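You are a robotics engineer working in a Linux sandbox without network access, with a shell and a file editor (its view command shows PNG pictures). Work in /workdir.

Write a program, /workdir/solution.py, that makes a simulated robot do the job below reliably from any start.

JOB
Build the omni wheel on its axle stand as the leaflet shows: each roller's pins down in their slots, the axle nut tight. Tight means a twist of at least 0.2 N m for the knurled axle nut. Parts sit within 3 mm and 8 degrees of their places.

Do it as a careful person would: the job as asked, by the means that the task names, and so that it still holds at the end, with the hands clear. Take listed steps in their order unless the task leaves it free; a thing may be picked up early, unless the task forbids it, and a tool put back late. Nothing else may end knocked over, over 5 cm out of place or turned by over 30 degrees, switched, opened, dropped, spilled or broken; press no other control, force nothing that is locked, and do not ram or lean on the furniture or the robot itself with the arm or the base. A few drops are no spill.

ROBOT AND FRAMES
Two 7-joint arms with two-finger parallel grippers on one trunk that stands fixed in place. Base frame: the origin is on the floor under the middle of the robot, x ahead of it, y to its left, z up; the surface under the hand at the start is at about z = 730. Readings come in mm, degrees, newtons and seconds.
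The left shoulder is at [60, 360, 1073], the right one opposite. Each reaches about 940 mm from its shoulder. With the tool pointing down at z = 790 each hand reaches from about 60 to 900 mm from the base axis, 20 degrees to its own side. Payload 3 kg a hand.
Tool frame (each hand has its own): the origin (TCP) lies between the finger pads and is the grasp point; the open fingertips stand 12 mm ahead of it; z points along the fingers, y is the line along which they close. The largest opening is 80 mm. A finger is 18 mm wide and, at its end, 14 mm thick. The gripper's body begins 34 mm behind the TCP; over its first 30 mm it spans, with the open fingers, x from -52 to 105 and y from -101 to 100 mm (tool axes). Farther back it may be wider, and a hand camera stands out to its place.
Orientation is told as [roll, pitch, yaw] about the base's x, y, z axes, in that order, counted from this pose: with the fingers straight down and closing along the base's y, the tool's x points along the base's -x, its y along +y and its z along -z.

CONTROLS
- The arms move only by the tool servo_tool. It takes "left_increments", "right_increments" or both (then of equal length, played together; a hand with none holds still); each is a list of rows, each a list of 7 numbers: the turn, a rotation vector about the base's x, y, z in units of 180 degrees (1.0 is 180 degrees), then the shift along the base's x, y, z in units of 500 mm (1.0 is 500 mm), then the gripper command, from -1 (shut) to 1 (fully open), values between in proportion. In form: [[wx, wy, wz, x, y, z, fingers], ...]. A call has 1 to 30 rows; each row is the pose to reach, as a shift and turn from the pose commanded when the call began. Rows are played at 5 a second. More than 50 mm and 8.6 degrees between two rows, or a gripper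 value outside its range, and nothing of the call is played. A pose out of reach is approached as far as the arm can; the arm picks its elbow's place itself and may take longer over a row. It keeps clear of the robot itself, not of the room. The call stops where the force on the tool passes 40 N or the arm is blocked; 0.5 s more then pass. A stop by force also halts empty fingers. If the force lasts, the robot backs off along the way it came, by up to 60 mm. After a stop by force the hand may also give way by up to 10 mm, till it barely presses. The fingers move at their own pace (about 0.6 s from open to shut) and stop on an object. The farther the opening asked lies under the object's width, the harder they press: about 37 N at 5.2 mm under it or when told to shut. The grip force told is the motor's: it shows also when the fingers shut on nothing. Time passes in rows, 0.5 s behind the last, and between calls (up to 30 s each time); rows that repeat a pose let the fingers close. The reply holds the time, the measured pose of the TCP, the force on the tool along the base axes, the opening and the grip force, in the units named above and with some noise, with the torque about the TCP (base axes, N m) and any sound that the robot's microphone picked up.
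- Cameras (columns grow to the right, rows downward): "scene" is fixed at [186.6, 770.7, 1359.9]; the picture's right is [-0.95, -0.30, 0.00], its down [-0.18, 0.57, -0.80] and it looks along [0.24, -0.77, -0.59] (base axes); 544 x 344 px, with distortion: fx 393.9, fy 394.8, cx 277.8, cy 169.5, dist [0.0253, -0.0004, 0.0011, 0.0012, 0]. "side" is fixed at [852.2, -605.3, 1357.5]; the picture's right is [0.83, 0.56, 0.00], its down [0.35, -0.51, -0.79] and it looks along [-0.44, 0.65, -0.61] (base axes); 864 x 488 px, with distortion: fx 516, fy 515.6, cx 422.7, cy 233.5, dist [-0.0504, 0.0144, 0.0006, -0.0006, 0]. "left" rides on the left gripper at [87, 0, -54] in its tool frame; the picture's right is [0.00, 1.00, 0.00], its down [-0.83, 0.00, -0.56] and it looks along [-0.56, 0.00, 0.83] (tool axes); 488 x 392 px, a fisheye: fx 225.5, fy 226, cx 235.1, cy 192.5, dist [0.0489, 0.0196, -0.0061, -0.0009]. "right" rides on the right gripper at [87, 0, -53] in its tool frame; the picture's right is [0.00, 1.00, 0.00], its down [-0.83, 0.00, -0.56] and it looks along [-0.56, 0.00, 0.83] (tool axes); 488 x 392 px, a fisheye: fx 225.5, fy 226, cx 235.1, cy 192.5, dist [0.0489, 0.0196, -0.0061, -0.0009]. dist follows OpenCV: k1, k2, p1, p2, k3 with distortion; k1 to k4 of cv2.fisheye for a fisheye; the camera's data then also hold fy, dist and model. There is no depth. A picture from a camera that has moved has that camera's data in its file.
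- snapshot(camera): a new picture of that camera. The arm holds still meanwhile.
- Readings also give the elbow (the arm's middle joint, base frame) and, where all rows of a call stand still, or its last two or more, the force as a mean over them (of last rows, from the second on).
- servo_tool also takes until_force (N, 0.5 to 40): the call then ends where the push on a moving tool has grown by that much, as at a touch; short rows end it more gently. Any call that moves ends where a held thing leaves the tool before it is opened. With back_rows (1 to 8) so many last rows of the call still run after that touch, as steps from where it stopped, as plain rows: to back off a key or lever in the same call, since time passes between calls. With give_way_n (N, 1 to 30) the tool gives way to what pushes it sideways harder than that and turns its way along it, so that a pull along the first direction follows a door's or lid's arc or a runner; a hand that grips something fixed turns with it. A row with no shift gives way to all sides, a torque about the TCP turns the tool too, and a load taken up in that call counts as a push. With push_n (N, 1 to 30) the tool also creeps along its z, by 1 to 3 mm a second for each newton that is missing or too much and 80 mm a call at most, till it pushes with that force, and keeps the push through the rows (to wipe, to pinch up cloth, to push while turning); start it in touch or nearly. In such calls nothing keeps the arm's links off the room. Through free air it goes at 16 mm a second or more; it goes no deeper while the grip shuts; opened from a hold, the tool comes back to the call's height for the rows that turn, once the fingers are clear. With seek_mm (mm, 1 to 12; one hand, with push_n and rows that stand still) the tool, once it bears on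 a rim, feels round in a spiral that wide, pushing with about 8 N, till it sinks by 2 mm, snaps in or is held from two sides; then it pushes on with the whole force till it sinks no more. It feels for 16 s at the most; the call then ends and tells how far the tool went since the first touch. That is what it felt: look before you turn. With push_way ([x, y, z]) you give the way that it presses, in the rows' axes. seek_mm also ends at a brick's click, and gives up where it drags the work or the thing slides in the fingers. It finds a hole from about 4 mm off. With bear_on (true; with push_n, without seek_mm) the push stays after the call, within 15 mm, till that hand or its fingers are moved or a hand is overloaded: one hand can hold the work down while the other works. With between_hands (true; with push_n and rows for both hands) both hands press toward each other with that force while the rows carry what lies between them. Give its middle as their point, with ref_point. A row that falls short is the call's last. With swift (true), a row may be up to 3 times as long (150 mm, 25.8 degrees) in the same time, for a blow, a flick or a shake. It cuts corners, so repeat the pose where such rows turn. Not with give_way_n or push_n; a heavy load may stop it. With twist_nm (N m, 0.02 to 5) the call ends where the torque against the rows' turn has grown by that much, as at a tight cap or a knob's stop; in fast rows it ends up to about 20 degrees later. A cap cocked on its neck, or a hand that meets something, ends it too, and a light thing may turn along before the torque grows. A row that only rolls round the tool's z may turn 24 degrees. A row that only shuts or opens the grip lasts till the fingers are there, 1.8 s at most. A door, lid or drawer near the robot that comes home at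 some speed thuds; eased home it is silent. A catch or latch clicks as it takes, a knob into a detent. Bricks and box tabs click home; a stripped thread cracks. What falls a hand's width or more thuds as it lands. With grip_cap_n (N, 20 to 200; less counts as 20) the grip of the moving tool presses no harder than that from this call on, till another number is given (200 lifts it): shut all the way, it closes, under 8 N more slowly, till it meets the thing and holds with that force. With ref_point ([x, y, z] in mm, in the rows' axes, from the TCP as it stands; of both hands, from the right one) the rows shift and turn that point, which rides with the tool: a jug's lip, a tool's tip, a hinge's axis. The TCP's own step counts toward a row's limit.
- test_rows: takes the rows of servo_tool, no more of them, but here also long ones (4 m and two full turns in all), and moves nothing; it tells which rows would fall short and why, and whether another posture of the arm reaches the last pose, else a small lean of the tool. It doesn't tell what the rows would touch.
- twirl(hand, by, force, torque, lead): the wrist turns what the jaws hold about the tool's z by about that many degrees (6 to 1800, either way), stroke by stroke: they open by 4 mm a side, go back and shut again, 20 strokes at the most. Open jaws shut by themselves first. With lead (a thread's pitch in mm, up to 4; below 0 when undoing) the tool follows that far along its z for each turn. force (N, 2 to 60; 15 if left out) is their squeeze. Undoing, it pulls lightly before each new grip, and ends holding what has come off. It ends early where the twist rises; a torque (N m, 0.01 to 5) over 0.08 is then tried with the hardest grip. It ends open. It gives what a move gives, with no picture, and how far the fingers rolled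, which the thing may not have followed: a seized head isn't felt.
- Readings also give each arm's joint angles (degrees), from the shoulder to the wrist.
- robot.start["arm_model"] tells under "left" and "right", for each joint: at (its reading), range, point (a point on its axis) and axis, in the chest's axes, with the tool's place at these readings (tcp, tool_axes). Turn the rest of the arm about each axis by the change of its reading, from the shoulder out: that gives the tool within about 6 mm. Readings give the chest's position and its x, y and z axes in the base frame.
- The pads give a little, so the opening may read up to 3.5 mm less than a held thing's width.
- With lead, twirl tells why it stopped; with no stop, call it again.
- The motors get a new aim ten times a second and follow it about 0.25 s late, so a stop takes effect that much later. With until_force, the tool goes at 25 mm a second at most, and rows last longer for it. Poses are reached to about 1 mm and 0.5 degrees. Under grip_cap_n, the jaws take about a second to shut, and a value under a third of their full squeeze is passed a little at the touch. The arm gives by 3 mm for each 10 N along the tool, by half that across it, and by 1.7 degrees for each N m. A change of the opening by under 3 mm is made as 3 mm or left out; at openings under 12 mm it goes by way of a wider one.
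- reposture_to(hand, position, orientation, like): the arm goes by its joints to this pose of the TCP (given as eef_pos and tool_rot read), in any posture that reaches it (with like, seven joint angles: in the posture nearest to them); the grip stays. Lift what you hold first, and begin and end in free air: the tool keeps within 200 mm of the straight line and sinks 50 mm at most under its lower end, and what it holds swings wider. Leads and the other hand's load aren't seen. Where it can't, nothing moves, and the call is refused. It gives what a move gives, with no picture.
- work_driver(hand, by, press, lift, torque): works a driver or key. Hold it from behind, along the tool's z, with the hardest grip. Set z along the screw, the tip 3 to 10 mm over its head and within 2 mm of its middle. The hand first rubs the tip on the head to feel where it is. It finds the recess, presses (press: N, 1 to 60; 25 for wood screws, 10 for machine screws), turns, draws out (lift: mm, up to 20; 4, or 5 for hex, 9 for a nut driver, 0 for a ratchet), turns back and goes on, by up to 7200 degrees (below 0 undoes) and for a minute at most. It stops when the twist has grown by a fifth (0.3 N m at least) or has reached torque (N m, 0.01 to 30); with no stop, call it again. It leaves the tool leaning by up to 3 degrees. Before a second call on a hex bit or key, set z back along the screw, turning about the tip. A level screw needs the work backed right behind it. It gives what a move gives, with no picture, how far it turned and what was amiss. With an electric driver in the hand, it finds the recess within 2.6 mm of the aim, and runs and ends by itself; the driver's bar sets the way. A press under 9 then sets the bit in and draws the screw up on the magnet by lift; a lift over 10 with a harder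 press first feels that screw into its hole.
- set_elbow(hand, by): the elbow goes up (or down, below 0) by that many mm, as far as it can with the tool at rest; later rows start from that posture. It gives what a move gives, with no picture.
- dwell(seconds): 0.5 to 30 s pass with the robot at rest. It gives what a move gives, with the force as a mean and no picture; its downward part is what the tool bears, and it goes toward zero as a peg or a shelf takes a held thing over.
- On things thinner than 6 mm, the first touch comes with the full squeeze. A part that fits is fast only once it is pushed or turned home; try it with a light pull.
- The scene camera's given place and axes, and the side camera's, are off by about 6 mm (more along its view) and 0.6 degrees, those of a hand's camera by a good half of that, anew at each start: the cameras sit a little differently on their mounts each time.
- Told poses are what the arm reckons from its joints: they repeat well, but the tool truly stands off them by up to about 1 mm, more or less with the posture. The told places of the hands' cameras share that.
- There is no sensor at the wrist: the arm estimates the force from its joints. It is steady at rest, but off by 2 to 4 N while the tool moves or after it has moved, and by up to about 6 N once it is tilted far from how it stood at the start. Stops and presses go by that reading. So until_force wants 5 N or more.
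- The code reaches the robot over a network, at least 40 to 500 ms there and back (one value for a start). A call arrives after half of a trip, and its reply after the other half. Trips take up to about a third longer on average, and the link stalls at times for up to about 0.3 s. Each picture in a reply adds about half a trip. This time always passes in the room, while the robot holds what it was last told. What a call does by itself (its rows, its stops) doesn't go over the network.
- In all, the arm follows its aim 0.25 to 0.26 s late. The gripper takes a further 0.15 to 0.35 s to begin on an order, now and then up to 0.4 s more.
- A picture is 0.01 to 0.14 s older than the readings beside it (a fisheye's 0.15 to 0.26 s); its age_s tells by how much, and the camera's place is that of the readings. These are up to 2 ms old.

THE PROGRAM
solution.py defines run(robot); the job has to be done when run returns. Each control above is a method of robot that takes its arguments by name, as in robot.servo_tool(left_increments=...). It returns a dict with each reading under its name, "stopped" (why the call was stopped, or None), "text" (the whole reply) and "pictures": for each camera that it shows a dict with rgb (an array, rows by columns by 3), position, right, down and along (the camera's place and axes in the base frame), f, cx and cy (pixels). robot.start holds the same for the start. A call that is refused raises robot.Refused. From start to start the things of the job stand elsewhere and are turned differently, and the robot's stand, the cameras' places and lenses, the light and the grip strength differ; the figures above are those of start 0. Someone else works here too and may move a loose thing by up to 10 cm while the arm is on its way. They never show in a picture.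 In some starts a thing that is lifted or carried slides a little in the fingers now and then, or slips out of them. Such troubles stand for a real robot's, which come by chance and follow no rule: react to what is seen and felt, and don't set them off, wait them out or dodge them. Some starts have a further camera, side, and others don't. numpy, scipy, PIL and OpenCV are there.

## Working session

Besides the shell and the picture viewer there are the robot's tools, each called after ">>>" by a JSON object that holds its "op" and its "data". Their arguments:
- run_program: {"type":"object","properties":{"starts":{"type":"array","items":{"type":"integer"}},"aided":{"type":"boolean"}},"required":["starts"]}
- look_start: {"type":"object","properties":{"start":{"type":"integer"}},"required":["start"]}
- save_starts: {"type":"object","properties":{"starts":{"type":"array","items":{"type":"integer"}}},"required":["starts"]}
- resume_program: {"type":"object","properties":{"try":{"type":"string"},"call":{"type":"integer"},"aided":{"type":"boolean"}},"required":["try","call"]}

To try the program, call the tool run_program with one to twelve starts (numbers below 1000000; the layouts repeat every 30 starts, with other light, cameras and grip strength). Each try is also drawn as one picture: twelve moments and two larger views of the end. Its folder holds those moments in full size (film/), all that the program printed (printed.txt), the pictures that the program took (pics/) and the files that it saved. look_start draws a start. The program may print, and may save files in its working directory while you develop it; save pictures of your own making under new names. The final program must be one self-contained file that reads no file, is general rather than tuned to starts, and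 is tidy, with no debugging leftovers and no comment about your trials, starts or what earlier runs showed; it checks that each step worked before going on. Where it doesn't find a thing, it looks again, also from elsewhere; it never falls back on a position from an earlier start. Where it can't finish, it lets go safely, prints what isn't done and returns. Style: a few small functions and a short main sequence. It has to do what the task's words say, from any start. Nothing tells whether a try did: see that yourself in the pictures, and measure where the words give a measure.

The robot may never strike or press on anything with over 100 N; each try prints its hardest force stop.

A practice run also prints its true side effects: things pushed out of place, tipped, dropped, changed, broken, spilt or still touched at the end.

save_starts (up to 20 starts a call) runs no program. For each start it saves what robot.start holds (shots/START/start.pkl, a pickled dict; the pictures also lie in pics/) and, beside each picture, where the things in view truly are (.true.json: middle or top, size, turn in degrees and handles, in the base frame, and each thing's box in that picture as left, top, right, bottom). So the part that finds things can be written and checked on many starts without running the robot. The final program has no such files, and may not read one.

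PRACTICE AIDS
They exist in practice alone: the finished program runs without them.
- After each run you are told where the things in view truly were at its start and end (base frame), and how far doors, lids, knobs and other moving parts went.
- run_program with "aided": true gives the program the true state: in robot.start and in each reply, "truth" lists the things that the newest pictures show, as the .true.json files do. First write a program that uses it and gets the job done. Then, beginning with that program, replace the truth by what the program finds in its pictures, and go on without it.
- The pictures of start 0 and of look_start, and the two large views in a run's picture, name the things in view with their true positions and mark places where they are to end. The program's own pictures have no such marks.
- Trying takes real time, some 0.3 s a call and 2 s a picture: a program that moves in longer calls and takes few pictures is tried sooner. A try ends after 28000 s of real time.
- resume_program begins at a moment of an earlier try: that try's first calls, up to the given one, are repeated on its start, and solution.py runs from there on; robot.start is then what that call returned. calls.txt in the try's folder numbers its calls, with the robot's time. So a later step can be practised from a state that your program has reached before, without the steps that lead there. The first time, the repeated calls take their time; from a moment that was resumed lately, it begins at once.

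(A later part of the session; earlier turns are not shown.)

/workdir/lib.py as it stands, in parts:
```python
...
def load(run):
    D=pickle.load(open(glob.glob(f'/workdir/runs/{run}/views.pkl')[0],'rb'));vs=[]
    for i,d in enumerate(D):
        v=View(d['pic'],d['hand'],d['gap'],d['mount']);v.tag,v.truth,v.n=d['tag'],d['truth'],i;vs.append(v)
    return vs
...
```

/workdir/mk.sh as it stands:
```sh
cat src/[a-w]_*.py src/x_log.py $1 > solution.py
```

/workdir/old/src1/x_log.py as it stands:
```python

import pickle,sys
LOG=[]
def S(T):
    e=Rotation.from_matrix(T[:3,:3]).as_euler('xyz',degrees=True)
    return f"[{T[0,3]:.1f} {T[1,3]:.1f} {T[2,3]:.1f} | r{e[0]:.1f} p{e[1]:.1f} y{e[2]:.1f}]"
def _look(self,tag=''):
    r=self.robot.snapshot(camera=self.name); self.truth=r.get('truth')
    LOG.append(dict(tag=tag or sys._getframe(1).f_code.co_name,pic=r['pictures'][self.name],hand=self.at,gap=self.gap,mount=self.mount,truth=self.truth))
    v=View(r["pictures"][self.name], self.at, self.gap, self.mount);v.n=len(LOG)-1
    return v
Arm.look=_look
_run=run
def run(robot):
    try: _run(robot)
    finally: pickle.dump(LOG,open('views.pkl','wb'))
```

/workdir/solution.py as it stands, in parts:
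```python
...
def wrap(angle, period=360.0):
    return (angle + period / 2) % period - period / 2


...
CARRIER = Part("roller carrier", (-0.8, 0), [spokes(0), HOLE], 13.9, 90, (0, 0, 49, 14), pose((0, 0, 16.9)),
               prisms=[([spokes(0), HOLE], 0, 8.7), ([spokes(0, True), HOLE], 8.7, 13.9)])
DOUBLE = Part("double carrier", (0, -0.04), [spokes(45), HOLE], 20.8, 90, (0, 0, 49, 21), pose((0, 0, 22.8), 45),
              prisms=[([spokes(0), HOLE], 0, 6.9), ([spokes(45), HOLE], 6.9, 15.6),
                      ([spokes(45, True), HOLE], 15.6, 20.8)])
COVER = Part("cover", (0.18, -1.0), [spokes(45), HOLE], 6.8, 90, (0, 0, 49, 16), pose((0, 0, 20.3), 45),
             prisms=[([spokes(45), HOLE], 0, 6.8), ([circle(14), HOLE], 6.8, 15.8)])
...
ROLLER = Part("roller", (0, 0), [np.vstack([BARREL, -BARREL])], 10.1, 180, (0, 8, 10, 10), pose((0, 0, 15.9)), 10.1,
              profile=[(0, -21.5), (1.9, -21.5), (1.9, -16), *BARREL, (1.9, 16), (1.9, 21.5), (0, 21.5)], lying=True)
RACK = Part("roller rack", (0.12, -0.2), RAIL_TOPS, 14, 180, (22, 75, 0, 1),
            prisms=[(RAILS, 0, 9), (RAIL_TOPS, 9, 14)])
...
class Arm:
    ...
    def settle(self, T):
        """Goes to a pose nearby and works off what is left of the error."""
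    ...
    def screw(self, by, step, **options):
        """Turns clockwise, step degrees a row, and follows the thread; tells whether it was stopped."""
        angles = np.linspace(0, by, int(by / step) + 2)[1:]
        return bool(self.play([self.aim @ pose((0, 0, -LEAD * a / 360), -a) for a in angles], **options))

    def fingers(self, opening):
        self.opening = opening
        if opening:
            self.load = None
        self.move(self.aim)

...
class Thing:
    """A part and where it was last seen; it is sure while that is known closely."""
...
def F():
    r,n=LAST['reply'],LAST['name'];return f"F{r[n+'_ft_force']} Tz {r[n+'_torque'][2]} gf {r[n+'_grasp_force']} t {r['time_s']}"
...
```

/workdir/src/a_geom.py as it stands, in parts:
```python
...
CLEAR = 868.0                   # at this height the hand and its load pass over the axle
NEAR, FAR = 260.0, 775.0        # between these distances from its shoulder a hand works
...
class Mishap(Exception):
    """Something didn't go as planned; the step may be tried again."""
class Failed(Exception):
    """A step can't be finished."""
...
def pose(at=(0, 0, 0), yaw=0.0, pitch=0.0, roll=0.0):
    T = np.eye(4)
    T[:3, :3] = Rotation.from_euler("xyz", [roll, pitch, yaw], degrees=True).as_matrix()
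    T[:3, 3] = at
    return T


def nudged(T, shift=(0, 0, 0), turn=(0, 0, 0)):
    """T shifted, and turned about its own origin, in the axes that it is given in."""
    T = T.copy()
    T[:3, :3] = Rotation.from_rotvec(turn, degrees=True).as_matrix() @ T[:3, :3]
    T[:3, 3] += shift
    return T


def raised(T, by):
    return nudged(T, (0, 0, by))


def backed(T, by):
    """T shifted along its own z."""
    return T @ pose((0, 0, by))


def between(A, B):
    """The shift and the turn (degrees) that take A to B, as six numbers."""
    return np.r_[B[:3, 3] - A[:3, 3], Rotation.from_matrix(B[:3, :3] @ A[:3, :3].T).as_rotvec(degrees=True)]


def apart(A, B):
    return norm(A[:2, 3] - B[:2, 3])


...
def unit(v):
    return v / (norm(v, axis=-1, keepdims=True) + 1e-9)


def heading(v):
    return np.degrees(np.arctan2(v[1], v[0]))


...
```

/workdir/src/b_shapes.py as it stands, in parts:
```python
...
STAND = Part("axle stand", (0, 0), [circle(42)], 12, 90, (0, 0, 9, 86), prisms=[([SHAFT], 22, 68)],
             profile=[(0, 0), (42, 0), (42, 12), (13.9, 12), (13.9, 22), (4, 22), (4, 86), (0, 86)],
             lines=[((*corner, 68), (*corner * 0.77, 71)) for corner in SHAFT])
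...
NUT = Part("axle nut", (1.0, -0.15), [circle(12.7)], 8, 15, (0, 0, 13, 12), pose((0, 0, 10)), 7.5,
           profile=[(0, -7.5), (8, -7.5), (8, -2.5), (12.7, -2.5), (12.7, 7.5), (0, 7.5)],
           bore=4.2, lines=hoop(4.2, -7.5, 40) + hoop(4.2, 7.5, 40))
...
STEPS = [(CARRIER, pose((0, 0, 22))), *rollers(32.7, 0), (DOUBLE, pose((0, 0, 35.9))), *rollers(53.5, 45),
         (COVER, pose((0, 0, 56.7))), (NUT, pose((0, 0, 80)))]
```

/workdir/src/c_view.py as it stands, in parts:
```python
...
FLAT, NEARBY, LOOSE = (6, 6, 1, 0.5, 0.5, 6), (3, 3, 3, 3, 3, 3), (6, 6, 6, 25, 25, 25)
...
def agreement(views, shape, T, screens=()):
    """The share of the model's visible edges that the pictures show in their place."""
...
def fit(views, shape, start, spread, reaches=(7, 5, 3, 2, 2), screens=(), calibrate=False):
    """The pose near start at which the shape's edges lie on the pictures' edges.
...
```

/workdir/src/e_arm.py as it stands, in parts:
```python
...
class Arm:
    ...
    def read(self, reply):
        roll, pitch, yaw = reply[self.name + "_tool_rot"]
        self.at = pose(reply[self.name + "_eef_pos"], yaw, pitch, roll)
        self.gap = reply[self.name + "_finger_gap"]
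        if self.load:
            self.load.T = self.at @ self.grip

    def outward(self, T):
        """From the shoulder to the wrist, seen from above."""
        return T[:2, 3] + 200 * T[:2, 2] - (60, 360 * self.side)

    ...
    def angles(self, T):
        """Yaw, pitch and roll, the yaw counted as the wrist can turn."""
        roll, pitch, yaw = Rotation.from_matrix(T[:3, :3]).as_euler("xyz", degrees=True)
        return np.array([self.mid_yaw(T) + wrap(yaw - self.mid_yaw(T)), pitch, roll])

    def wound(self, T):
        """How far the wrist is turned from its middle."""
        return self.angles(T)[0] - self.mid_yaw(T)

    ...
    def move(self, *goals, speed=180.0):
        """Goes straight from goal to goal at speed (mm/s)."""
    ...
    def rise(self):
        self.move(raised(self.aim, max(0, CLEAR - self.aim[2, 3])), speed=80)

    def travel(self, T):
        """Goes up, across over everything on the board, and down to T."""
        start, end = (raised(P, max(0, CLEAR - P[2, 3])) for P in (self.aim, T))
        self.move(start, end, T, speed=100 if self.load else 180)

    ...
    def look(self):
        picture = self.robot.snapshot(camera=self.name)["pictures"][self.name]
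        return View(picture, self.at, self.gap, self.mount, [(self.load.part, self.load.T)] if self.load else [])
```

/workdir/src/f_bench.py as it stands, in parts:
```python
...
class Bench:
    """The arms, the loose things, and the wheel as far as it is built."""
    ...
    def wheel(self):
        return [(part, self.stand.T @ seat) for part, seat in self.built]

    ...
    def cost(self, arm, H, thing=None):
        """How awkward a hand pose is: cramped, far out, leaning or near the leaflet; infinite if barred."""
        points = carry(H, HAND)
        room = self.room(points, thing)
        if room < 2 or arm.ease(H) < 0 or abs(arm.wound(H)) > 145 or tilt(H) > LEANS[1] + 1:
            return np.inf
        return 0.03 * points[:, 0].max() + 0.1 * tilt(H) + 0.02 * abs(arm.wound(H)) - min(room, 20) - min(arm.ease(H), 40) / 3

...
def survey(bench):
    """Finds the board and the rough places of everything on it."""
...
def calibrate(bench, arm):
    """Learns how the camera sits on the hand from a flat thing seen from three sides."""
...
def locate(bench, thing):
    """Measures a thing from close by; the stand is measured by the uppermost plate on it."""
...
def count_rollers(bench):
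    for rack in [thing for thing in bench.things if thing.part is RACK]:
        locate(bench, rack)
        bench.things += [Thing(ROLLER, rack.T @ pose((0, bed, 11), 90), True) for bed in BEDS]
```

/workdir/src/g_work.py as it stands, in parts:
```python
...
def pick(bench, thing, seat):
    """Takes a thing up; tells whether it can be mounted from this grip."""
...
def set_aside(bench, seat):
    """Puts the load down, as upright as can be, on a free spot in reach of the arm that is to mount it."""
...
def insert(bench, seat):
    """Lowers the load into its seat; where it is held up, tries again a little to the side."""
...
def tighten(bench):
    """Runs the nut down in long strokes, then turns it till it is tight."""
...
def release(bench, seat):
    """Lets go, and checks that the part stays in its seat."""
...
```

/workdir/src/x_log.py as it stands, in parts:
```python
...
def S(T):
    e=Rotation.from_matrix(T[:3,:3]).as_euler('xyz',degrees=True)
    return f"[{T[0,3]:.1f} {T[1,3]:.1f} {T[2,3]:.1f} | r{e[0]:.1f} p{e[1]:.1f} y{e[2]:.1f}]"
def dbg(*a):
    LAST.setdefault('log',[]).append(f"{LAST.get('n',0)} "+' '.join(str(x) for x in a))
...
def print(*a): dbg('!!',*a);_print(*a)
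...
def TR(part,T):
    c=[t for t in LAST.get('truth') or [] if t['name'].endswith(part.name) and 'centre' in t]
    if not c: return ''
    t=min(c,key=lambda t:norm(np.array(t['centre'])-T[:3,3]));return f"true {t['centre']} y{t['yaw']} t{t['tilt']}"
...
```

```bash
cd /workdir && cat > ed.py <<'E'
def ed(f,*pairs):
    import glob
    p=glob.glob(f'/workdir/src/{f}_*.py')[0];s=open(p).read()
    for a,b in zip(pairs[::2],pairs[1::2]):
        if isinstance(a,tuple):
            i=s.index(a[0]);j=s.index(a[1],i) if a[1] else len(s);s=s[:i]+b+s[j:]
        else:
            assert s.count(a)==1,(s.count(a),a);s=s.replace(a,b)
    open(p,'w').write(s)
E
python3 - <<'E'
from ed import ed
ed('a',"NEAR, FAR = 260.0, 775.0        # between these distances from its shoulder a hand works","NEAR, FAR = 222.0, 708.0        # between these distances from its shoulder a wrist works")
ed('c',"""    return T @ pose(pitch=heading(T[2, 2::-2])) if shape.lying else T
""","""    return T @ pose(pitch=heading(T[2, 2::-2])) if shape.lying else T


def refit(view, shape, start, spread, screens=()):
    \"\"\"The pose of a thing that may have shifted a little, and how well the picture bears it out.\"\"\"
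    fits = [fit([view], shape, start, spread, reaches, screens) for reaches in ((3, 2, 2), (12, 8, 5, 3, 2, 2))]
    scores = [agreement([view], shape, T, screens) for T in fits]
    best = int(scores[1] > scores[0] + 0.05)
    return fits[best], scores[best]
""")
ed('e',('    def outward(','    def angles('),'''    def outward(self, T):
        """From the shoulder to where the hand meets the arm."""
        return backed(T, 210)[:3, 3] - (60, 360 * self.side, 1073)

    def stretch(self, T):
        """The distance from the shoulder to the wrist, which sits beside the hand's axis."""
        x, y, z = self.outward(T) @ T[:3, :3]
        return np.hypot(np.hypot(x, y) - 88, z)

    def ease(self, T):
        """How far a pose lies within the arm's range."""
        return min(self.stretch(T) - NEAR, FAR - self.stretch(T))

    def within(self, T):
        """T, shifted level into the arm's range if need be."""
        return nudged(T, unit(self.outward(T) * (1, 1, 0)) * (np.clip(self.stretch(T), NEAR, FAR) - self.stretch(T)))

    def mid_yaw(self, T):
        return heading(self.outward(T)) - 45 * self.side

''',
'''        self.gap = reply[self.name + "_finger_gap"]
''','''        self.gap, self.joints = reply[self.name + "_finger_gap"], reply[self.name + "_joint angles"]
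''',
('''            self.aim = self.at if reply''','''            if self.load and self.gap'''),'''            short = "out of reach" in reply["text"]
            self.aim = self.at if reply["stopped"] or short else poses[k:k + 22][-1]
''',
'''            if reply["stopped"]:
                return''','''            if short:
                raise Mishap("the hand can't get there")
            if reply["stopped"]:
                return''',
"poses += [pose(v[:3], *v[3:]) for v","poses += [self.within(pose(v[:3], *v[3:])) for v",
('    def rise(','    def travel'),'',
('    def park(','    def look'),'''    def tangled(self):
        return abs(self.joints[2]) > 70

    def park(self):
        """Goes aside, and there brings the elbow back up if it has wandered."""
        self.travel(pose((420, 620 * self.side, 1060)))
        if self.tangled():
            dbg('untangle', self.joints)
            self.read(self.robot.reposture_to(hand=self.name, position=self.aim[:3, 3].tolist(),
                                              orientation=[0, 0, 0], like=[-36, -20, 0, 140, 0, 60, -36]))
            self.aim = self.at

''')
ed('g',('    seen = fit([view], part, thing.T',"        raise Mishap(\"it isn't where"),'''    seen, score = refit(view, part, thing.T, (3, 3, 0.1, 0.1, 0.1, 3), screens)
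    dbg(' pre', view.n, between(thing.T, seen).round(1), round(score, 2))
    if score < 0.3:
''',
('def check_load(','    arm.grip, view.load'),'''def check_load(bench):
    """Measures how the load lies in the fingers; gives the picture."""
    arm = bench.arm
    view, part = arm.look(), arm.load.part
    T, score = refit(view, part, arm.load.T, NEARBY, bench.wheel())
    dbg(' held', view.n, between(arm.grip, inv(arm.at) @ T).round(1), round(score, 2), arm.gap)
    if score < 0.35:
        raise Mishap("it has shifted in the fingers")
''',
"view = check_load(arm)","view = check_load(bench)",
('    T = fit([view], top,','        bench.stand.sure = False'),'''    T, score = refit(view, top, bench.stand.T @ level, FLAT if top is not STAND else (*FLAT[:5], 0.1), screens)
    dbg(' wheel', (between(inv(arm.at) @ bench.stand.T @ level, inv(arm.at) @ T)).round(1), round(score, 2))
    if score < 0.4:
''',
('    seats = [seat @','    arm.travel(backed(H, CLEAR'),'''    hands = [bench.stand.T @ seat @ turn @ inv(arm.grip) for turn in part.turns]
    best = np.argmin([bench.cost(arm, raised(H, 30), thing) - apart(H @ pose((-87, 0, 0)), bench.stand.T) / 10 for H in hands])
    H, seat = hands[best], seat @ part.turns[best]
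''',
('    arm.move(backed(arm.aim, 22)',"        raise Mishap(\"it doesn't sit"),'''    arm.move(backed(arm.aim, 22), arm.aim @ pose((0, 0, 25), -np.copysign(30, arm.wound(arm.aim))), speed=60)
    view, goal = arm.look(), bench.stand.T @ seat
    T, score = refit(view, part, goal, NEARBY, bench.wheel())
    dbg(' seated', view.n, between(goal, T).round(1), round(score, 2), TR(part, T), np.round(arm.joints).astype(int))
    if score < 0.3 or norm(between(goal, T)[:3]) > 3:
''',
('def mount(',None),'''def mount(bench, thing, seat):
    """One go at a step of the leaflet; tells whether the thing is now in its seat."""
    if bench.arm.load:
        set_aside(bench, seat)
    if not bench.stand.sure:
        locate(bench, bench.stand)
    if not pick(bench, thing, seat):
        return False
    insert(bench, seat)
    if thing.part is NUT:
        tighten(bench)
    release(bench, seat)
    bench.things.remove(thing)
    bench.built.append((thing.part, seat))
    return True


def persist(name, action, bench, *arguments):
    """Repeats an action till it has worked."""
    for _ in range(8):
        try:
            if bench.arm.tangled():
                bench.arm.park()
            if action(bench, *arguments) is not False:
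                return
        except Mishap as why:
            print(f"{name}: {why}")
    raise Failed(f"{name} keeps failing")


def run(robot):
    bench = Bench(robot)
    try:
        persist("looking round", take_stock, bench)
        for part, seat in STEPS:
            pieces = [thing for thing in bench.things if thing.part is part]
            thing = min(pieces, key=lambda piece: apart(piece.T, bench.stand.T))
            persist(f"mounting the {part.name}", mount, bench, thing, seat)
        print("The wheel is built and its nut is tight.")
    except Failed as why:
        print(f"Stopped: {why}. Not mounted:", ", ".join(part.name for part, _ in STEPS[len(bench.built) - 1:]))
    bench.arm.park()
''')
ed('f','''def count_rollers(bench):
''','''def take_stock(bench):
    survey(bench)
    for arm in bench.arms:
        calibrate(bench, arm)
''',"        bench.things = []\n","        bench.things, bench.stand = [], None\n")
ed('x',"if x: dbg('  TEXT',x[:200],S(self.at),self.gap)","""if x: dbg('  TEXT',x[:200],S(self.at),self.gap)
    if abs(self.joints[2])>55 and not getattr(self,'warned',0): dbg('  JOINTS',self.name,S(self.at),np.round(self.joints).astype(int))
    self.warned=abs(self.joints[2])>55""")
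E
cat > sm.sh <<'E'
# summary of a batch: sh sm.sh 022
for d in runs/$1_*; do echo "== $d: $(grep -c ' seated' $d/log.txt) seated"; grep -E "${2:-!!|TEXT|untangle|aside}" $d/log.txt | sed 's/approached as far as the arm can//' | cut -c1-${4:-170} | head -${3:-8}; done
E
sh mk.sh
```

```text
(no output)
```

>>> {"op": "run_program", "data": {"starts": [7,6,0,5], "aided": true}}

```text
start 7: the program ran to its end; ended at 641 s after 498 calls; force stops 0; side effects: none; picture: runs/022_start7/film.png
truly, at the start (base frame, mm): axle stand middle [493.0, 64.0, 785.0], turned -42.0 degrees; roller carrier middle [520.0, 220.0, 749.0], turned -162.0 degrees; double carrier middle [600.0, 418.0, 752.0], turned -122.0 degrees; spoked cover middle [647.0, 212.0, 750.0], turned -82.0 degrees; rubber roller middle [449.0, -31.0, 753.0], turned -92.0 degrees; rubber roller middle [447.0, -73.0, 753.0], turned -92.0 degrees; rubber roller middle [446.0, -115.0, 753.0], turned -92.0 degrees; rubber roller middle [445.0, -157.0, 753.0], turned -92.0 degrees; rubber roller middle [548.0, -34.0, 753.0], turned -92.0 degrees; rubber roller middle [547.0, -76.0, 753.0], turned -92.0 degrees; rubber roller middle [546.0, -118.0, 753.0], turned -92.0 degrees; rubber roller middle [545.0, -160.0, 753.0], turned -92.0 degrees; knurled axle nut middle [604.0, 122.0, 749.0], turned 25.0 degrees; omni wheel leaflet middle [822.0, 56.0, 863.0], turned -88.0 degrees; blue project board middle [527.0, 107.0, 743.0], turned -92.0 degrees
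truly, at the end (base frame, mm): axle stand middle [493.0, 64.0, 785.0], turned -41.0 degrees; roller carrier middle [493.0, 64.0, 771.0], turned 139.0 degrees; double carrier middle [493.0, 64.0, 788.0], turned 139.0 degrees; spoked cover middle [493.0, 64.0, 807.0], turned -131.0 degrees; rubber roller middle [464.0, 90.0, 774.0], turned 139.0 degrees; rubber roller middle [523.0, 38.0, 774.0], turned -41.0 degrees; rubber roller middle [454.0, 61.0, 795.0], turned 4.0 degrees; rubber roller middle [533.0, 67.0, 795.0], turned -177.0 degrees; rubber roller middle [467.0, 34.0, 774.0], turned -131.0 degrees; rubber roller middle [519.0, 93.0, 774.0], turned 49.0 degrees; rubber roller middle [496.0, 25.0, 795.0], turned -86.0 degrees; rubber roller middle [491.0, 103.0, 795.0], turned -86.0 degrees; knurled axle nut middle [493.0, 64.0, 830.0], turned 125.0 degrees; brown mailer right inner wall middle [497.0, 666.0, 731.0], turned to 0.0 degrees (shut 90.0, open 0.0); brown mailer right wall top middle [497.0, 700.0, 731.0], turned to 0.0 degrees (shut 90.0, open 0.0); brown mailer right front ear middle [410.0, 745.0, 731.0], turned to -0.0 degrees (shut 90.0, open 0.0)
truly, parts that move: brown mailer right inner wall turns from 90 (shut) to 0 (open) degrees: 0 at the start, 0 to 0 on the way, 0 at the end; brown mailer right wall top turns from 90 (shut) to 0 (open) degrees: 0 at the start, 0 to 0 on the way, 0 at the end; brown mailer right front ear turns from 90 (shut) to 0 (open) degrees: -0 at the start, -0 to -0 on the way, -0 at the end
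mounting the roller carrier: the fingers don't go down round it
mounting the double carrier: it slipped out of the fingers
The wheel is built and its nut is tight.

start 6: the program ran to its end; ended at 823 s after 469 calls; force stops 0; side effects: none; picture: runs/022_start6/film.png
truly, at the start (base frame, mm): axle stand middle [437.0, 3.0, 785.0], turned 120.0 degrees; roller carrier middle [383.0, 133.0, 749.0], turned 3.0 degrees; double carrier middle [620.0, 236.0, 752.0], turned 178.0 degrees; spoked cover middle [475.0, 275.0, 750.0], turned 50.0 degrees; rubber roller middle [453.0, -167.0, 753.0], turned -88.0 degrees; rubber roller middle [455.0, -209.0, 753.0], turned -88.0 degrees; rubber roller middle [456.0, -251.0, 753.0], turned -88.0 degrees; rubber roller middle [457.0, -293.0, 753.0], turned -88.0 degrees; rubber roller middle [553.0, -164.0, 753.0], turned -88.0 degrees; rubber roller middle [555.0, -206.0, 753.0], turned -88.0 degrees; rubber roller middle [556.0, -248.0, 753.0], turned -88.0 degrees; rubber roller middle [557.0, -290.0, 753.0], turned -88.0 degrees; knurled axle nut middle [437.0, -111.0, 749.0], turned 150.0 degrees; blue project board middle [524.0, -24.0, 743.0], turned -88.0 degrees; omni wheel leaflet middle [849.0, -51.0, 863.0], turned -99.0 degrees; servo horn pack middle [570.0, 420.0, 738.0], turned -12.0 degrees
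truly, at the end (base frame, mm): axle stand middle [492.0, -36.0, 785.0], turned 120.0 degrees; roller carrier middle [492.0, -36.0, 771.0], turned -60.0 degrees; double carrier middle [492.0, -36.0, 788.0], turned -150.0 degrees; spoked cover middle [492.0, -36.0, 807.0], turned 30.0 degrees; rubber roller middle [526.0, -16.0, 774.0], turned 30.0 degrees; rubber roller middle [458.0, -56.0, 774.0], turned -150.0 degrees; rubber roller middle [502.0, 2.0, 795.0], turned -105.0 degrees; rubber roller middle [482.0, -74.0, 795.0], turned -104.0 degrees; rubber roller middle [472.0, -2.0, 774.0], turned -59.0 degrees; rubber roller middle [512.0, -70.0, 774.0], turned -59.0 degrees; rubber roller middle [453.0, -26.0, 795.0], turned 166.0 degrees; rubber roller middle [530.0, -46.0, 795.0], turned -15.0 degrees; knurled axle nut middle [437.0, -111.0, 749.0], turned 150.0 degrees; brown mailer right front ear middle [410.0, 595.0, 731.0], turned to -0.0 degrees (shut 90.0, open 0.0); brown mailer right outer wall middle [497.0, 585.0, 731.0], turned to -0.0 degrees (shut 90.0, open 0.0); brown mailer front wall middle [409.0, 710.0, 731.0], turned to 0.0 degrees (shut 90.0, open 0.0)
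truly, parts that move: brown mailer right inner wall turns from 90 (shut) to 0 (open) degrees: 0 at the start, 0 to 0 on the way, 0 at the end; brown mailer right front ear turns from 90 (shut) to 0 (open) degrees: -0 at the start, -0 to -0 on the way, -0 at the end; brown mailer right outer wall turns from 90 (shut) to 0 (open) degrees: -0 at the start, -0 to -0 on the way, -0 at the end; brown mailer front wall turns from 90 (shut) to 0 (open) degrees: 0 at the start, 0 to 0 on the way, 0 at the end; brown mailer right wall top turns from 90 (shut) to 0 (open) degrees: 0 at the start, 0 to 0 on the way, 0 at the end
mounting the roller: it slipped out of the fingers
mounting the axle nut: the hand can't get there
mounting the axle nut: the hand can't get there
mounting the axle nut: the hand can't get there
mounting the axle nut: the hand can't get there
mounting the axle nut: the hand can't get there
mounting the axle nut: the hand can't get there
mounting the axle nut: the hand can't get there
mounting the axle nut: the hand can't get there
Stopped: mounting the axle nut keeps failing. Not mounted: axle nut

start 0: the program ran to its end; ended at 950 s after 497 calls; force stops 0; side effects: none; picture: runs/022_start0/film.png
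truly, at the start (base frame, mm): axle stand middle [365.0, 30.0, 785.0], turned 15.0 degrees; roller carrier middle [543.0, 36.0, 749.0], turned -116.0 degrees; double carrier middle [442.0, 336.0, 750.0], turned -45.0 degrees; spoked cover middle [540.0, 168.0, 750.0], turned -172.0 degrees; rubber roller middle [345.0, -139.0, 753.0], turned -91.0 degrees; rubber roller middle [345.0, -181.0, 753.0], turned -91.0 degrees; rubber roller middle [344.0, -223.0, 753.0], turned -91.0 degrees; rubber roller middle [344.0, -265.0, 753.0], turned -91.0 degrees; rubber roller middle [445.0, -140.0, 753.0], turned -91.0 degrees; rubber roller middle [445.0, -182.0, 753.0], turned -91.0 degrees; rubber roller middle [444.0, -224.0, 753.0], turned -91.0 degrees; rubber roller middle [444.0, -266.0, 753.0], turned -91.0 degrees; knurled axle nut middle [506.0, -353.0, 737.0], turned 58.0 degrees; omni wheel leaflet middle [758.0, 142.0, 863.0], turned -86.0 degrees; blue project board middle [422.0, 0.0, 743.0], turned -91.0 degrees
truly, at the end (base frame, mm): axle stand middle [365.0, 30.0, 785.0], turned 15.0 degrees; roller carrier middle [365.0, 30.0, 771.0], turned -73.0 degrees; double carrier middle [365.0, 30.0, 788.0], turned -74.0 degrees; spoked cover middle [365.0, 30.0, 807.0], turned -164.0 degrees; rubber roller middle [328.0, 19.0, 774.0], turned -163.0 degrees; rubber roller middle [403.0, 41.0, 774.0], turned 17.0 degrees; rubber roller middle [346.0, -4.0, 795.0], turned -119.0 degrees; rubber roller middle [383.0, 65.0, 795.0], turned -118.0 degrees; rubber roller middle [376.0, -8.0, 774.0], turned -73.0 degrees; rubber roller middle [354.0, 67.0, 774.0], turned -73.0 degrees; rubber roller middle [399.0, 12.0, 795.0], turned 151.0 degrees; rubber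 roller middle [330.0, 49.0, 795.0], turned -29.0 degrees; knurled axle nut middle [506.0, -353.0, 737.0], turned 58.0 degrees; brown mailer right outer wall middle [397.0, 635.0, 731.0], turned to -0.0 degrees (shut 90.0, open 0.0); brown mailer right wall top middle [397.0, 600.0, 731.0], turned to 0.0 degrees (shut 90.0, open 0.0); brown mailer right inner wall middle [397.0, 566.0, 731.0], turned to 0.0 degrees (shut 90.0, open 0.0)
truly, parts that move: brown mailer right inner wall turns from 90 (shut) to 0 (open) degrees: 0 at the start, 0 to 0 on the way, 0 at the end; brown mailer right wall top turns from 90 (shut) to 0 (open) degrees: 0 at the start, 0 to 0 on the way, 0 at the end; brown mailer right outer wall turns from 90 (shut) to 0 (open) degrees: -0 at the start, -0 to -0 on the way, -0 at the end
mounting the roller: it slipped out of the fingers
mounting the axle nut: there is no room to take it
mounting the axle nut: there is no room to take it
mounting the axle nut: there is no room to take it
mounting the axle nut: there is no room to take it
mounting the axle nut: there is no room to take it
mounting the axle nut: there is no room to take it
mounting the axle nut: there is no room to take it
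mounting the axle nut: there is no room to take it
Stopped: mounting the axle nut keeps failing. Not mounted: axle nut

start 5: the program ran to its end; ended at 221 s after 131 calls; force stops 0; side effects: none; picture: runs/022_start5/film.png
truly, at the start (base frame, mm): axle stand middle [653.0, -169.0, 785.0], turned -38.0 degrees; roller carrier middle [390.0, -43.0, 749.0], turned 15.0 degrees; double carrier middle [578.0, 294.0, 752.0], turned -89.0 degrees; spoked cover middle [581.0, 116.0, 750.0], turned 22.0 degrees; rubber roller middle [448.0, -125.0, 753.0], turned -90.0 degrees; rubber roller middle [448.0, -167.0, 753.0], turned -90.0 degrees; rubber roller middle [449.0, -209.0, 753.0], turned -90.0 degrees; rubber roller middle [449.0, -251.0, 753.0], turned -90.0 degrees; rubber roller middle [548.0, -124.0, 753.0], turned -90.0 degrees; rubber roller middle [548.0, -166.0, 753.0], turned -90.0 degrees; rubber roller middle [549.0, -208.0, 753.0], turned -90.0 degrees; rubber roller middle [549.0, -250.0, 753.0], turned -90.0 degrees; knurled axle nut middle [680.0, -46.0, 749.0], turned 45.0 degrees; blue project board middle [522.0, 16.0, 743.0], turned -90.0 degrees; omni wheel leaflet middle [874.0, 100.0, 863.0], turned -84.0 degrees
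truly, at the end (base frame, mm): axle stand middle [653.0, -169.0, 785.0], turned -38.0 degrees; roller carrier middle [654.0, -169.0, 771.0], turned 51.0 degrees; double carrier middle [578.0, 294.0, 752.0], turned -89.0 degrees; spoked cover middle [581.0, 116.0, 750.0], turned 22.0 degrees; rubber roller middle [448.0, -125.0, 753.0], turned -90.0 degrees; rubber roller middle [448.0, -167.0, 753.0], turned -90.0 degrees; rubber roller middle [449.0, -209.0, 753.0], turned -90.0 degrees; rubber roller middle [449.0, -251.0, 753.0], turned -90.0 degrees; rubber roller middle [548.0, -124.0, 753.0], turned -90.0 degrees; rubber roller middle [548.0, -166.0, 753.0], turned -90.0 degrees; rubber roller middle [549.0, -208.0, 753.0], turned -90.0 degrees; rubber roller middle [549.0, -250.0, 753.0], turned -90.0 degrees; knurled axle nut middle [680.0, -46.0, 749.0], turned 45.0 degrees; brown mailer right inner wall middle [497.0, 616.0, 731.0], turned to 0.0 degrees (shut 90.0, open 0.0); brown mailer right wall top middle [497.0, 650.0, 731.0], turned to 0.0 degrees (shut 90.0, open 0.0); brown mailer right outer wall middle [497.0, 685.0, 731.0], turned to -0.0 degrees (shut 90.0, open 0.0)
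truly, parts that move: brown mailer right inner wall turns from 90 (shut) to 0 (open) degrees: 0 at the start, 0 to 0 on the way, 0 at the end; brown mailer right wall top turns from 90 (shut) to 0 (open) degrees: 0 at the start, 0 to 0 on the way, 0 at the end; brown mailer right outer wall turns from 90 (shut) to 0 (open) degrees: -0 at the start, -0 to -0 on the way, -0 at the end; brown mailer right front ear turns from 90 (shut) to 0 (open) degrees: -0 at the start, -0 to -0 on the way, -0 at the end
mounting the roller: there is no room to take it
mounting the roller: there is no room to take it
mounting the roller: there is no room to take it
mounting the roller: there is no room to take it
mounting the roller: there is no room to take it
mounting the roller: there is no room to take it
mounting the roller: there is no room to take it
mounting the roller: there is no room to take it
Stopped: mounting the roller keeps failing. Not mounted: roller, roller, roller, roller, double carrier, roller, roller, roller, roller, cover, axle nut
```

```bash
cd /workdir; sh sm.sh 022 '!!|TEXT|untangle|aside|JOINTS|stroke' 24
```

```text
== runs/022_start0: 11 seated
35   JOINTS right [363.5 -179.8 797.0 | r0.1 p-0.2 y44.7] [105  24 -59 157  66  23 -61]
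42   JOINTS right [375.4 56.0 867.6 | r0.0 p0.1 y67.1] [114  30 -60 130  42  41 -43]
65   JOINTS right [365.4 29.4 868.0 | r0.1 p0.2 y103.5] [111  22 -56 137  32  35 -74]
102   JOINTS right [326.1 20.7 867.3 | r-0.1 p-0.1 y13.7] [134  34 -74 140  52  42   5]
129   JOINTS right [374.0 -9.1 868.2 | r-0.2 p0.2 y103.2] [113  19 -61 142  31  33 -77]
182   TEXT heard: thud stopped in row 14 (right hand): the held thing left the tool; the commanded pose is now the measured one [399.2 -55.3 867.4 | r-0.1 p0.5 y96.7] 0.0
182   JOINTS right [399.2 -55.3 867.4 | r-0.1 p0.5 y96.7] [118  24 -71 143  41  36 -83]
182 !! mounting the roller: it slipped out of the fingers
183 untangle [94.6, 25.1, -133.8, 138.2, 20.5, 61.4, -52.3]
230   JOINTS left [441.6 341.0 779.4 | r-11.2 p0.2 y-0.2] [ 137  -20 -143  157   -7    8   -1]
291   JOINTS left [365.2 30.1 825.0 | r-0.6 p0.0 y-60.1] [110  26 -56 144  47  30 -46]
305   JOINTS left [344.8 -5.3 868.0 | r0.0 p-0.3 y-119.4] [111  14 -56 144  24  30 -85]
358   JOINTS left [382.5 43.2 867.7 | r0.0 p0.0 y-118.4] [107  13 -60 146  23  29 -90]
374   JOINTS left [384.5 65.4 836.2 | r0.5 p-0.4 y-89.9] [105  19 -56 147  38  26 -75]
387   JOINTS left [336.5 30.2 867.2 | r-0.1 p-0.3 y-34.0] [134  23 -78 148  43  34 -14]
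405   JOINTS left [560.4 180.5 797.0 | r0.0 p-0.3 y23.4] [ 79  47 -57 125  62  44   3]
416   JOINTS left [363.4 29.9 867.7 | r-0.2 p-0.1 y-29.9] [126  24 -73 145  42  35 -12]
439 untangle [100.5, 22.7, -139.0, 138.5, 16.9, 60.1, -49.6]
446 !! mounting the axle nut: there is no room to take it
453 !! mounting the axle nut: there is no room to take it
460 !! mounting the axle nut: there is no room to take it
467 !! mounting the axle nut: there is no room to take it
474 !! mounting the axle nut: there is no room to take it
481 !! mounting the axle nut: there is no room to take it
== runs/022_start5: 1 seated
35   JOINTS right [570.8 -198.9 867.8 | r-0.2 p0.0 y-25.7] [ 76  31 -57 128  40  42  16]
87 !! mounting the roller: there is no room to take it
92   JOINTS right [571.1 -176.5 867.7 | r0.1 p-0.3 y-23.2] [ 78  34 -58 126  43  43  14]
93 !! mounting the roller: there is no room to take it
98   JOINTS right [571.3 -176.8 868.4 | r-0.1 p-0.1 y-23.5] [ 79  34 -59 126  43  44  14]
99 !! mounting the roller: there is no room to take it
104   JOINTS right [571.1 -176.6 868.3 | r-0.0 p-0.5 y-23.1] [ 78  33 -58 126  43  43  14]
105 !! mounting the roller: there is no room to take it
110   JOINTS right [571.5 -177.1 868.1 | r0.0 p-0.2 y-23.3] [ 78  34 -58 126  43  43  14]
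111 !! mounting the roller: there is no room to take it
116   JOINTS right [571.3 -176.8 868.2 | r-0.1 p-0.4 y-23.3] [ 79  34 -58 126  43  43  14]
117 !! mounting the roller: there is no room to take it
122   JOINTS right [571.6 -176.6 868.2 | r-0.2 p-0.3 y-23.3] [ 79  34 -59 126  43  43  14]
123 !! mounting the roller: there is no room to take it
128   JOINTS right [571.3 -176.7 868.6 | r-0.1 p-0.4 y-23.3] [ 79  34 -59 126  43  43  14]
129 !! mounting the roller: there is no room to take it
129 !! Stopped: mounting the roller keeps failing. Not mounted: roller, roller, roller, roller, double carrier, roller, roller, roller, roller, cover, axle nut
130 untangle [100.6, 22.7, -139.1, 138.3, 17.3, 60.2, -49.5]
== runs/022_start6: 11 seated
17   JOINTS left [419.5 620.0 1059.7 | r0.1 p-0.2 y0.2] [ 24 -31 -55 138 -28  64 -14]
151   JOINTS right [456.8 -56.2 868.1 | r-0.2 p0.0 y29.5] [ 99  25 -59 136  36  37 -17]
186   JOINTS right [420.3 -619.8 1060.0 | r0.1 p0.1 y-0.1] [ 31 -36 -60 137 -34  67  -9]
258   JOINTS left [420.0 620.5 1059.7 | r-0.2 p0.0 y-0.2] [ 34 -39 -62 136 -36  69  -7]
339   TEXT heard: thud stopped in row 13 (right hand): the held thing left the tool; the commanded pose is now the measured one [543.4 -166.0 868.0 | r0.3 p0.1 y128.7] 0.
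339 !! mounting the roller: it slipped out of the fingers
356   JOINTS left [436.9 483.0 1051.4 | r-0.1 p3.2 y-0.2] [ 47 -45 -57 143 -38  74  14]
439   TEXT left hand out of reach, : row 2 (row 2: joint 1 at its end (1 is at the shoulder); short by 28.0 mm and 5.0 degrees) [425.3 -107.3 874.3 | r-0.3 p0.0 y-121.5] 
439 !! mounting the axle nut: the hand can't get there
443   TEXT left hand out of reach, : row 2 (row 2: joint 1 at its end (1 is at the shoulder); short by 28.0 mm and 5.0 degrees) [424.9 -106.6 875.2 | r0.0 p-0.1 y-121.9] 
443 !! mounting the axle nut: the hand can't get there
447   TEXT left hand out of reach, : row 2 (row 2: joint 1 at its end (1 is at the shoulder); short by 27.0 mm and 4.0 degrees) [424.1 -108.0 874.4 | r-0.1 p0.0 y-121.9] 
447 !! mounting the axle nut: the hand can't get there
451   TEXT left hand out of reach, : row 2 (row 2: joint 1 at its end (1 is at the shoulder); short by 27.0 mm and 4.0 degrees) [424.2 -108.7 874.6 | r0.0 p-0.1 y-121.9] 
451 !! mounting the axle nut: the hand can't get there
455   TEXT left hand out of reach, : row 2 (row 2: joint 1 at its end (1 is at the shoulder); short by 26.0 mm and 4.0 degrees) [425.2 -108.1 874.9 | r-0.1 p-0.1 y-122.4]
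455 !! mounting the axle nut: the hand can't get there
459   TEXT left hand out of reach, : row 2 (row 2: joint 1 at its end (1 is at the shoulder); short by 28.0 mm and 5.0 degrees) [423.3 -107.5 874.2 | r0.1 p0.0 y-121.7] 3
459 !! mounting the axle nut: the hand can't get there
463   TEXT left hand out of reach, : row 2 (row 2: joint 1 at its end (1 is at the shoulder); short by 26.0 mm and 4.0 degrees) [424.7 -108.8 874.5 | r0.5 p-0.2 y-122.5] 
463 !! mounting the axle nut: the hand can't get there
467   TEXT left hand out of reach, : row 2 (row 2: joint 1 at its end (1 is at the shoulder); short by 29.0 mm and 5.0 degrees) [423.9 -107.4 874.6 | r-0.1 p0.0 y-121.6] 
467 !! mounting the axle nut: the hand can't get there
467 !! Stopped: mounting the axle nut keeps failing. Not mounted: axle nut
== runs/022_start7: 12 seated
54 !! mounting the roller carrier: the fingers don't go down round it
233   TEXT stopped in row 4 (left hand): the held thing left the tool; the commanded pose is now the measured one [600.4 418.4 847.2 | r-0.5 p-0.1 y12.5] 0.0
233 !! mounting the double carrier: it slipped out of the fingers
494   TEXT stopped in row 5 (left hand): the torque grew by the amount asked; the commanded pose is now the measured one [493.1 64.1 839.8 | r-0.4 p-0.8 y28.6] 25.0
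494  stroke True 27 [493.1 64.1 839.8 | r-0.4 p-0.8 y28.6] 25.0 F[-2.1, -2.7, 0.0] Tz 0.1 gf 40.0 t 632.4
497 !! The wheel is built and its nut is tight.
498   JOINTS left [420.4 620.0 1060.3 | r0.1 p0.0 y0.1] [ 39 -46 -65 136 -43  73  -2]
```

```bash
cd /workdir && sed -n '7,14p' runs/022_start7/log.txt | cut -c1-170; tail -14 runs/022_start7/log.txt | cut -c1-170; grep -A3 "slipped" runs/022_start[067]/log.txt | grep locate | cut -c1-200; grep "locate axle nut" runs/022_start0/log.txt | head -2; cat > st.py <<'E'
import sys,glob,re,numpy as np
D={}
for f in glob.glob(f'runs/{sys.argv[1]}_*/log.txt'):
    part=''
    for l in open(f):
        w=l.split()
        if len(w)<3: continue
        if w[1]=='plan': part=re.search(r'plan (.*) (left|right)',l)[1].replace('roller c','c')[:6];k=0
        if w[1] in('pre','held','wheel','seated'):
            m=re.search(r'\[(.*?)\] (\S+)',l);v=[float(x) for x in m[1].split()];k+=w[1]=='held'
            D.setdefault((part,w[1]+(str(min(k,2)) if w[1] in('held','wheel') else '')),[]).append(v+[float(m[2])])
        if w[1]=='lower': D.setdefault((part,'lower'),[]).append([float(w[2])])
for k,v in sorted(D.items()):
    v=np.array(v)
    if k[1]=='lower': print(k,np.sort(v[:,0])[[0,len(v)//2]],np.sort(v[:,0])[-6:])
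    else: print(k,len(v),'max',abs(v[:,:6]).max(0),'mz',v[:,2].mean().round(1),'ag',np.sort(v[:,6])[:3],np.median(v[:,6]).round(2))
E
python3 st.py 022
```

```text
49 plan roller carrier right [520.1 219.3 758.9 | r0.0 p0.0 y108.2] 0 46.5
51  pre 22 [-0.  -0.  -0.1  0.  -0.  -0. ] 0.8
54 !! mounting the roller carrier: the fingers don't go down round it
60 locate roller carrier 23 [520.0 219.3 741.9 | r0.0 p0.3 y18.2] 0.67 true [520.0, 220.0, 749.0] y-162.0 t0
60 plan roller carrier right [520.0 219.3 758.9 | r0.0 p0.0 y108.2] 0 46.6
62  pre 26 [-0.1 -0.1 -0.1  0.  -0.  -0. ] 0.77
72  gap 30.4 [-0.  -0.3  0.8  0.3 -0.1  0.2]
75  held 27 [ 0.3 -0.9 -0.8  0.   0.6  0.2] 0.74 30.4
466 locate axle nut 84 [604.2 122.7 749.7 | r-0.5 p0.3 y179.7] 0.89 true [604.0, 122.0, 749.0] y25.0 t0
466 plan axle nut left [604.2 122.7 759.5 | r0.0 p0.0 y-135.3] 0 19.6
469  pre 87 [-0.   0.2 -0.   0.  -0.   0. ] 0.97
478  gap 24.6 [-0.3  0.  -0.3 -0.1  0.4 -0.1]
482  held 88 [ 1.3  0.  -0.  -0.1  0.3 -0. ] 0.94 24.5
482  wheel [ 0.4 -0.6  0.8  0.2  0.1  0. ] 0.82
484  held 89 [-0.2 -0.1  0.2 -0.1  0.1  0. ] 0.94 24.5
484  wheel [-0.3  0.1  0.7  0.2  0.1  0.1] 0.83
490  lower 0.9 F[-2.2, 0.0, 4.2] Tz 0.0 gf 39.5 t 625.6
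494   TEXT stopped in row 5 (left hand): the torque grew by the amount asked; the commanded pose is now the measured one [493.1 64.1 839.8 | r-0.4 p-0.8 y28.6] 25.0
494  stroke True 27 [493.1 64.1 839.8 | r-0.4 p-0.8 y28.6] 25.0 F[-2.1, -2.7, 0.0] Tz 0.1 gf 40.0 t 632.4
497  seated 90 [-1.1 -0.6  0.4 -0.8 -1.7 -0. ] 0.36 true [493.0, 64.0, 830.0] y125.0 t0 [ 82  23 -46 132  28  34  14]
497 !! The wheel is built and its nut is tight.
498   JOINTS left [420.4 620.0 1060.3 | r0.1 p0.0 y0.1] [ 39 -46 -65 136 -43  73  -2]
runs/022_start0/log.txt-191 locate roller 39 [406.3 -77.1 751.1 | r0.5 p0.0 y95.8] 0.8 true [406.0, -77.0, 752.0] y-84.0 t12
runs/022_start6/log.txt-346 locate roller 63 [548.0 -188.2 753.9 | r3.6 p0.0 y9.7] 0.27 true [625.0, -188.0, 752.0] y-71.0 t6
runs/022_start6/log.txt-363 locate roller 70 [624.7 -187.7 751.5 | r0.4 p0.0 y109.4] 0.83 true [625.0, -188.0, 752.0] y-71.0 t6
runs/022_start7/log.txt-239 locate double carrier 50 [600.9 417.3 742.1 | r0.3 p0.1 y57.4] 0.81 true [600.0, 417.0, 752.0] y-122.0 t0
446 locate axle nut 77 [505.3 -353.5 737.0 | r-179.8 p0.4 y99.8] 0.77 true [506.0, -353.0, 737.0] y58.0 t180
453 locate axle nut 80 [505.6 -353.4 736.8 | r-179.7 p-0.1 y99.8] 0.73 true [506.0, -353.0, 737.0] y58.0 t180
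('axle n', 'held1') 1 max [1.3 0.  0.  0.1 0.3 0. ] mz 0.0 ag [0.94] 0.94
('axle n', 'held2') 1 max [0.2 0.1 0.2 0.1 0.1 0. ] mz 0.2 ag [0.94] 0.94
('axle n', 'lower') [0.9 0.9] [0.9]
('axle n', 'pre') 1 max [0.  0.2 0.  0.  0.  0. ] mz 0.0 ag [0.97] 0.97
('axle n', 'seated') 1 max [1.1 0.6 0.4 0.8 1.7 0. ] mz 0.4 ag [0.36] 0.36
('axle n', 'wheel1') 1 max [0.4 0.6 0.8 0.2 0.1 0. ] mz 0.8 ag [0.82] 0.82
('axle n', 'wheel2') 1 max [0.3 0.1 0.7 0.2 0.1 0.1] mz 0.7 ag [0.83] 0.83
('carrie', 'held1') 4 max [1.  0.9 0.8 0.1 0.6 0.3] mz -0.3 ag [0.74 0.75 0.8 ] 0.78
('carrie', 'held2') 4 max [0.1 0.3 0.2 0.  0.1 0.1] mz 0.1 ag [0.74 0.75 0.81] 0.78
('carrie', 'lower') [-0.6  0.3] [-0.6  0.2  0.3  0.5]
('carrie', 'pre') 5 max [0.3 0.4 0.1 0.  0.  0.1] mz -0.0 ag [0.77 0.79 0.8 ] 0.8
('carrie', 'seated') 4 max [0.6 0.5 0.5 0.  0.3 0.2] mz -0.2 ag [0.82 0.83 0.84] 0.84
('carrie', 'wheel1') 4 max [0.7 0.7 1.2 0.3 0.4 0. ] mz -0.5 ag [0.66 0.71 0.79] 0.75
('carrie', 'wheel2') 4 max [0.1 0.4 0.6 0.3 0.4 0. ] mz 0.1 ag [0.72 0.74 0.74] 0.74
('cover', 'held1') 3 max [0.4 1.  0.8 0.1 0.6 0.3] mz 0.4 ag [0.83 0.88 0.89] 0.88
('cover', 'held2') 4 max [0.3 0.4 0.5 0.2 0.3 0.1] mz -0.0 ag [0.83 0.85 0.87] 0.86
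('cover', 'lower') [0.8 1.2] [0.8 1.1 1.2 3.2]
('cover', 'pre') 3 max [0.5 0.4 0.  0.  0.  0. ] mz 0.0 ag [0.83 0.85 0.86] 0.85
('cover', 'seated') 3 max [0.3 0.7 0.7 0.2 0.2 0.3] mz 0.5 ag [0.87 0.89 0.89] 0.89
('cover', 'wheel1') 3 max [0.9 0.8 0.6 0.1 0.3 1.2] mz 0.3 ag [0.75 0.79 0.79] 0.79
('cover', 'wheel2') 4 max [0.3 0.7 0.4 0.2 0.3 0.2] mz 0.3 ag [0.72 0.75 0.77] 0.76
('double', 'held1') 3 max [0.6 1.  3.6 0.6 0.2 0.4] mz -1.2 ag [0.81 0.82 0.84] 0.82
('double', 'held2') 4 max [0.3 0.5 0.4 0.  0.1 0. ] mz 0.1 ag [0.8  0.82 0.83] 0.82
('double', 'lower') [0.7 0.9] [0.7 0.7 0.9 3.1]
('double', 'pre') 4 max [0.4 0.7 0.2 0.  0.  0.1] mz 0.0 ag [0.81 0.82 0.82] 0.82
('double', 'seated') 3 max [0.7 0.4 0.2 0.2 0.3 0.7] mz 0.1 ag [0.81 0.83 0.83] 0.83
('double', 'wheel1') 3 max [0.8 2.  0.3 0.2 0.2 0.6] mz -0.1 ag [0.59 0.6  0.63] 0.6
('double', 'wheel2') 4 max [0.3 0.4 0.3 0.1 0.2 0.2] mz -0.1 ag [0.63 0.67 0.67] 0.67
('roller', 'held1') 24 max [3.  1.  2.6 1.3 0.5 2.2] mz -0.6 ag [0.65 0.88 0.88] 0.96
('roller', 'held2') 28 max [0.9 0.5 1.  0.6 0.3 0.7] mz 0.2 ag [0.53 0.55 0.64] 0.82
('roller', 'lower') [-0.5  0.4] [2.  2.9 3.1 3.2 3.3 8.7]
('roller', 'pre') 26 max [0.8 2.3 0.  0.  0.  2.7] mz 0.0 ag [0.51 0.53 0.54] 0.69
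('roller', 'seated') 24 max [1.7 1.7 1.3 2.  1.1 1.9] mz 0.1 ag [0.49 0.54 0.54] 0.72
('roller', 'wheel1') 24 max [2.1 1.4 0.8 0.2 0.3 1.7] mz 0.1 ag [0.63 0.65 0.66] 0.74
('roller', 'wheel2') 28 max [0.8 0.8 1.  0.2 0.3 1.1] mz 0.2 ag [0.64 0.71 0.72] 0.81
```

```bash
cd /workdir && cat > rs.py <<'E'
# python3 rs.py RUN CALL [exp.py]: builds a solution.py that goes on from that call of that run
import sys,pickle,os,numpy as np
run,call=sys.argv[1],int(sys.argv[2])
D=pickle.load(open(f'runs/{run}/views.pkl','rb'))
d=([x for x in D if x['call']>call]+D[-1:])[0]
ml=D[0]['mount'];mr=[x['mount'] for x in D if x['mount'] is not ml][0]
L=lambda ps:[(n,T.round(5).tolist()) for n,T in ps]
st=dict(m=[ml.tolist(),mr.tolist()],arm=int(d['mount'] is not ml),things=L(d['things']),wheel=L(d['wheel']))
os.system('sh mk.sh')
open('solution.py','a').write(f'''
ST={st!r}
def restore(b):
    P={{p.name:p for p in (STAND,CARRIER,DOUBLE,COVER,NUT,ROLLER,RACK)}}
    for a,m in zip(b.arms,ST['m']): a.mount[:]=m
    b.arm=min(b.arms,key=lambda a:abs(a.at[1,3]))
    b.things=[Thing(P[n],np.array(T),n in('roller','axle stand')) for n,T in ST['things']]
    b.stand=[t for t in b.things if t.part is STAND][0]
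    n=len(ST['wheel'])-1;b.built+=STEPS[:n];del STEPS[:n]
    r=[t.T for t in b.things if t.part is RACK];b.board=pose((r[0][:3,3]+r[1][:3,3])/2,wrap(heading(r[0][:,0]),180))@pose((24,203,0))
take_stock=restore
''' + (open(sys.argv[3]).read() if len(sys.argv)>3 else ''))
E
python3 - <<'E'
from ed import ed
ed('e','''            if self.at[2, 3] - self.aim[2, 3] > 1.8:''','''            dbg('   step', round(self.at[2, 3] - self.aim[2, 3], 1), round(self.push - push, 1), round(self.aim[2, 3] - T[2, 3], 1))
            if self.at[2, 3] - self.aim[2, 3] > 1.8 and self.push - push > 6:''',
"start, way = self.aim, between(self.aim, T)","start, way, push = self.aim, between(self.aim, T), self.push",
'''reply[self.name + "_joint angles"]
''','''reply[self.name + "_joint angles"]
        self.push = reply[self.name + "_ft_force"][2]
''')
E
cat > exp.py <<'E'

def _run(robot):
    b=Bench(robot);restore(b);A=b.arm
    def J(): return f"{S(A.at)} J {np.round(A.joints).astype(int)} E {np.round(LAST['reply'][A.name+'_elbow']).astype(int)}"
    def T():
        A.look();return TR(NUT,A.at)+' '+TR(STAND,A.at)
    H=A.aim;A.fingers(39);A.move(raised(H,30));dbg(J())
    for k in range(2):
        A.read(robot.set_elbow(hand=A.name,by=200));dbg(J(),F())
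    for step,tw in ((8,.25),(8,.25),(8,.15),(4,.25),(4,.15),(2,.15),(2,.1),(16,.25)):
        A.move(A.aim @ pose(yaw=135 - A.wound(A.aim)));o=[]
        for k in range(3):
            w=A.wound(A.aim);s=A.screw(80,step,twist_nm=tw);o.append((s,round(w-A.wound(A.at)),LAST['reply'][A.name+'_torque'][2]))
        dbg('free',step,tw,o)
    A.move(raised(H,30));A.settle(H)
    for k in range(8):
        A.fingers(39);A.move(A.aim @ pose(yaw=135 - A.wound(A.aim)));A.fingers(0);A.screw(270,8);dbg(S(A.at),F(),T())
E
python3 rs.py 022_start7 490 exp.py
```

```text
(no output)
```

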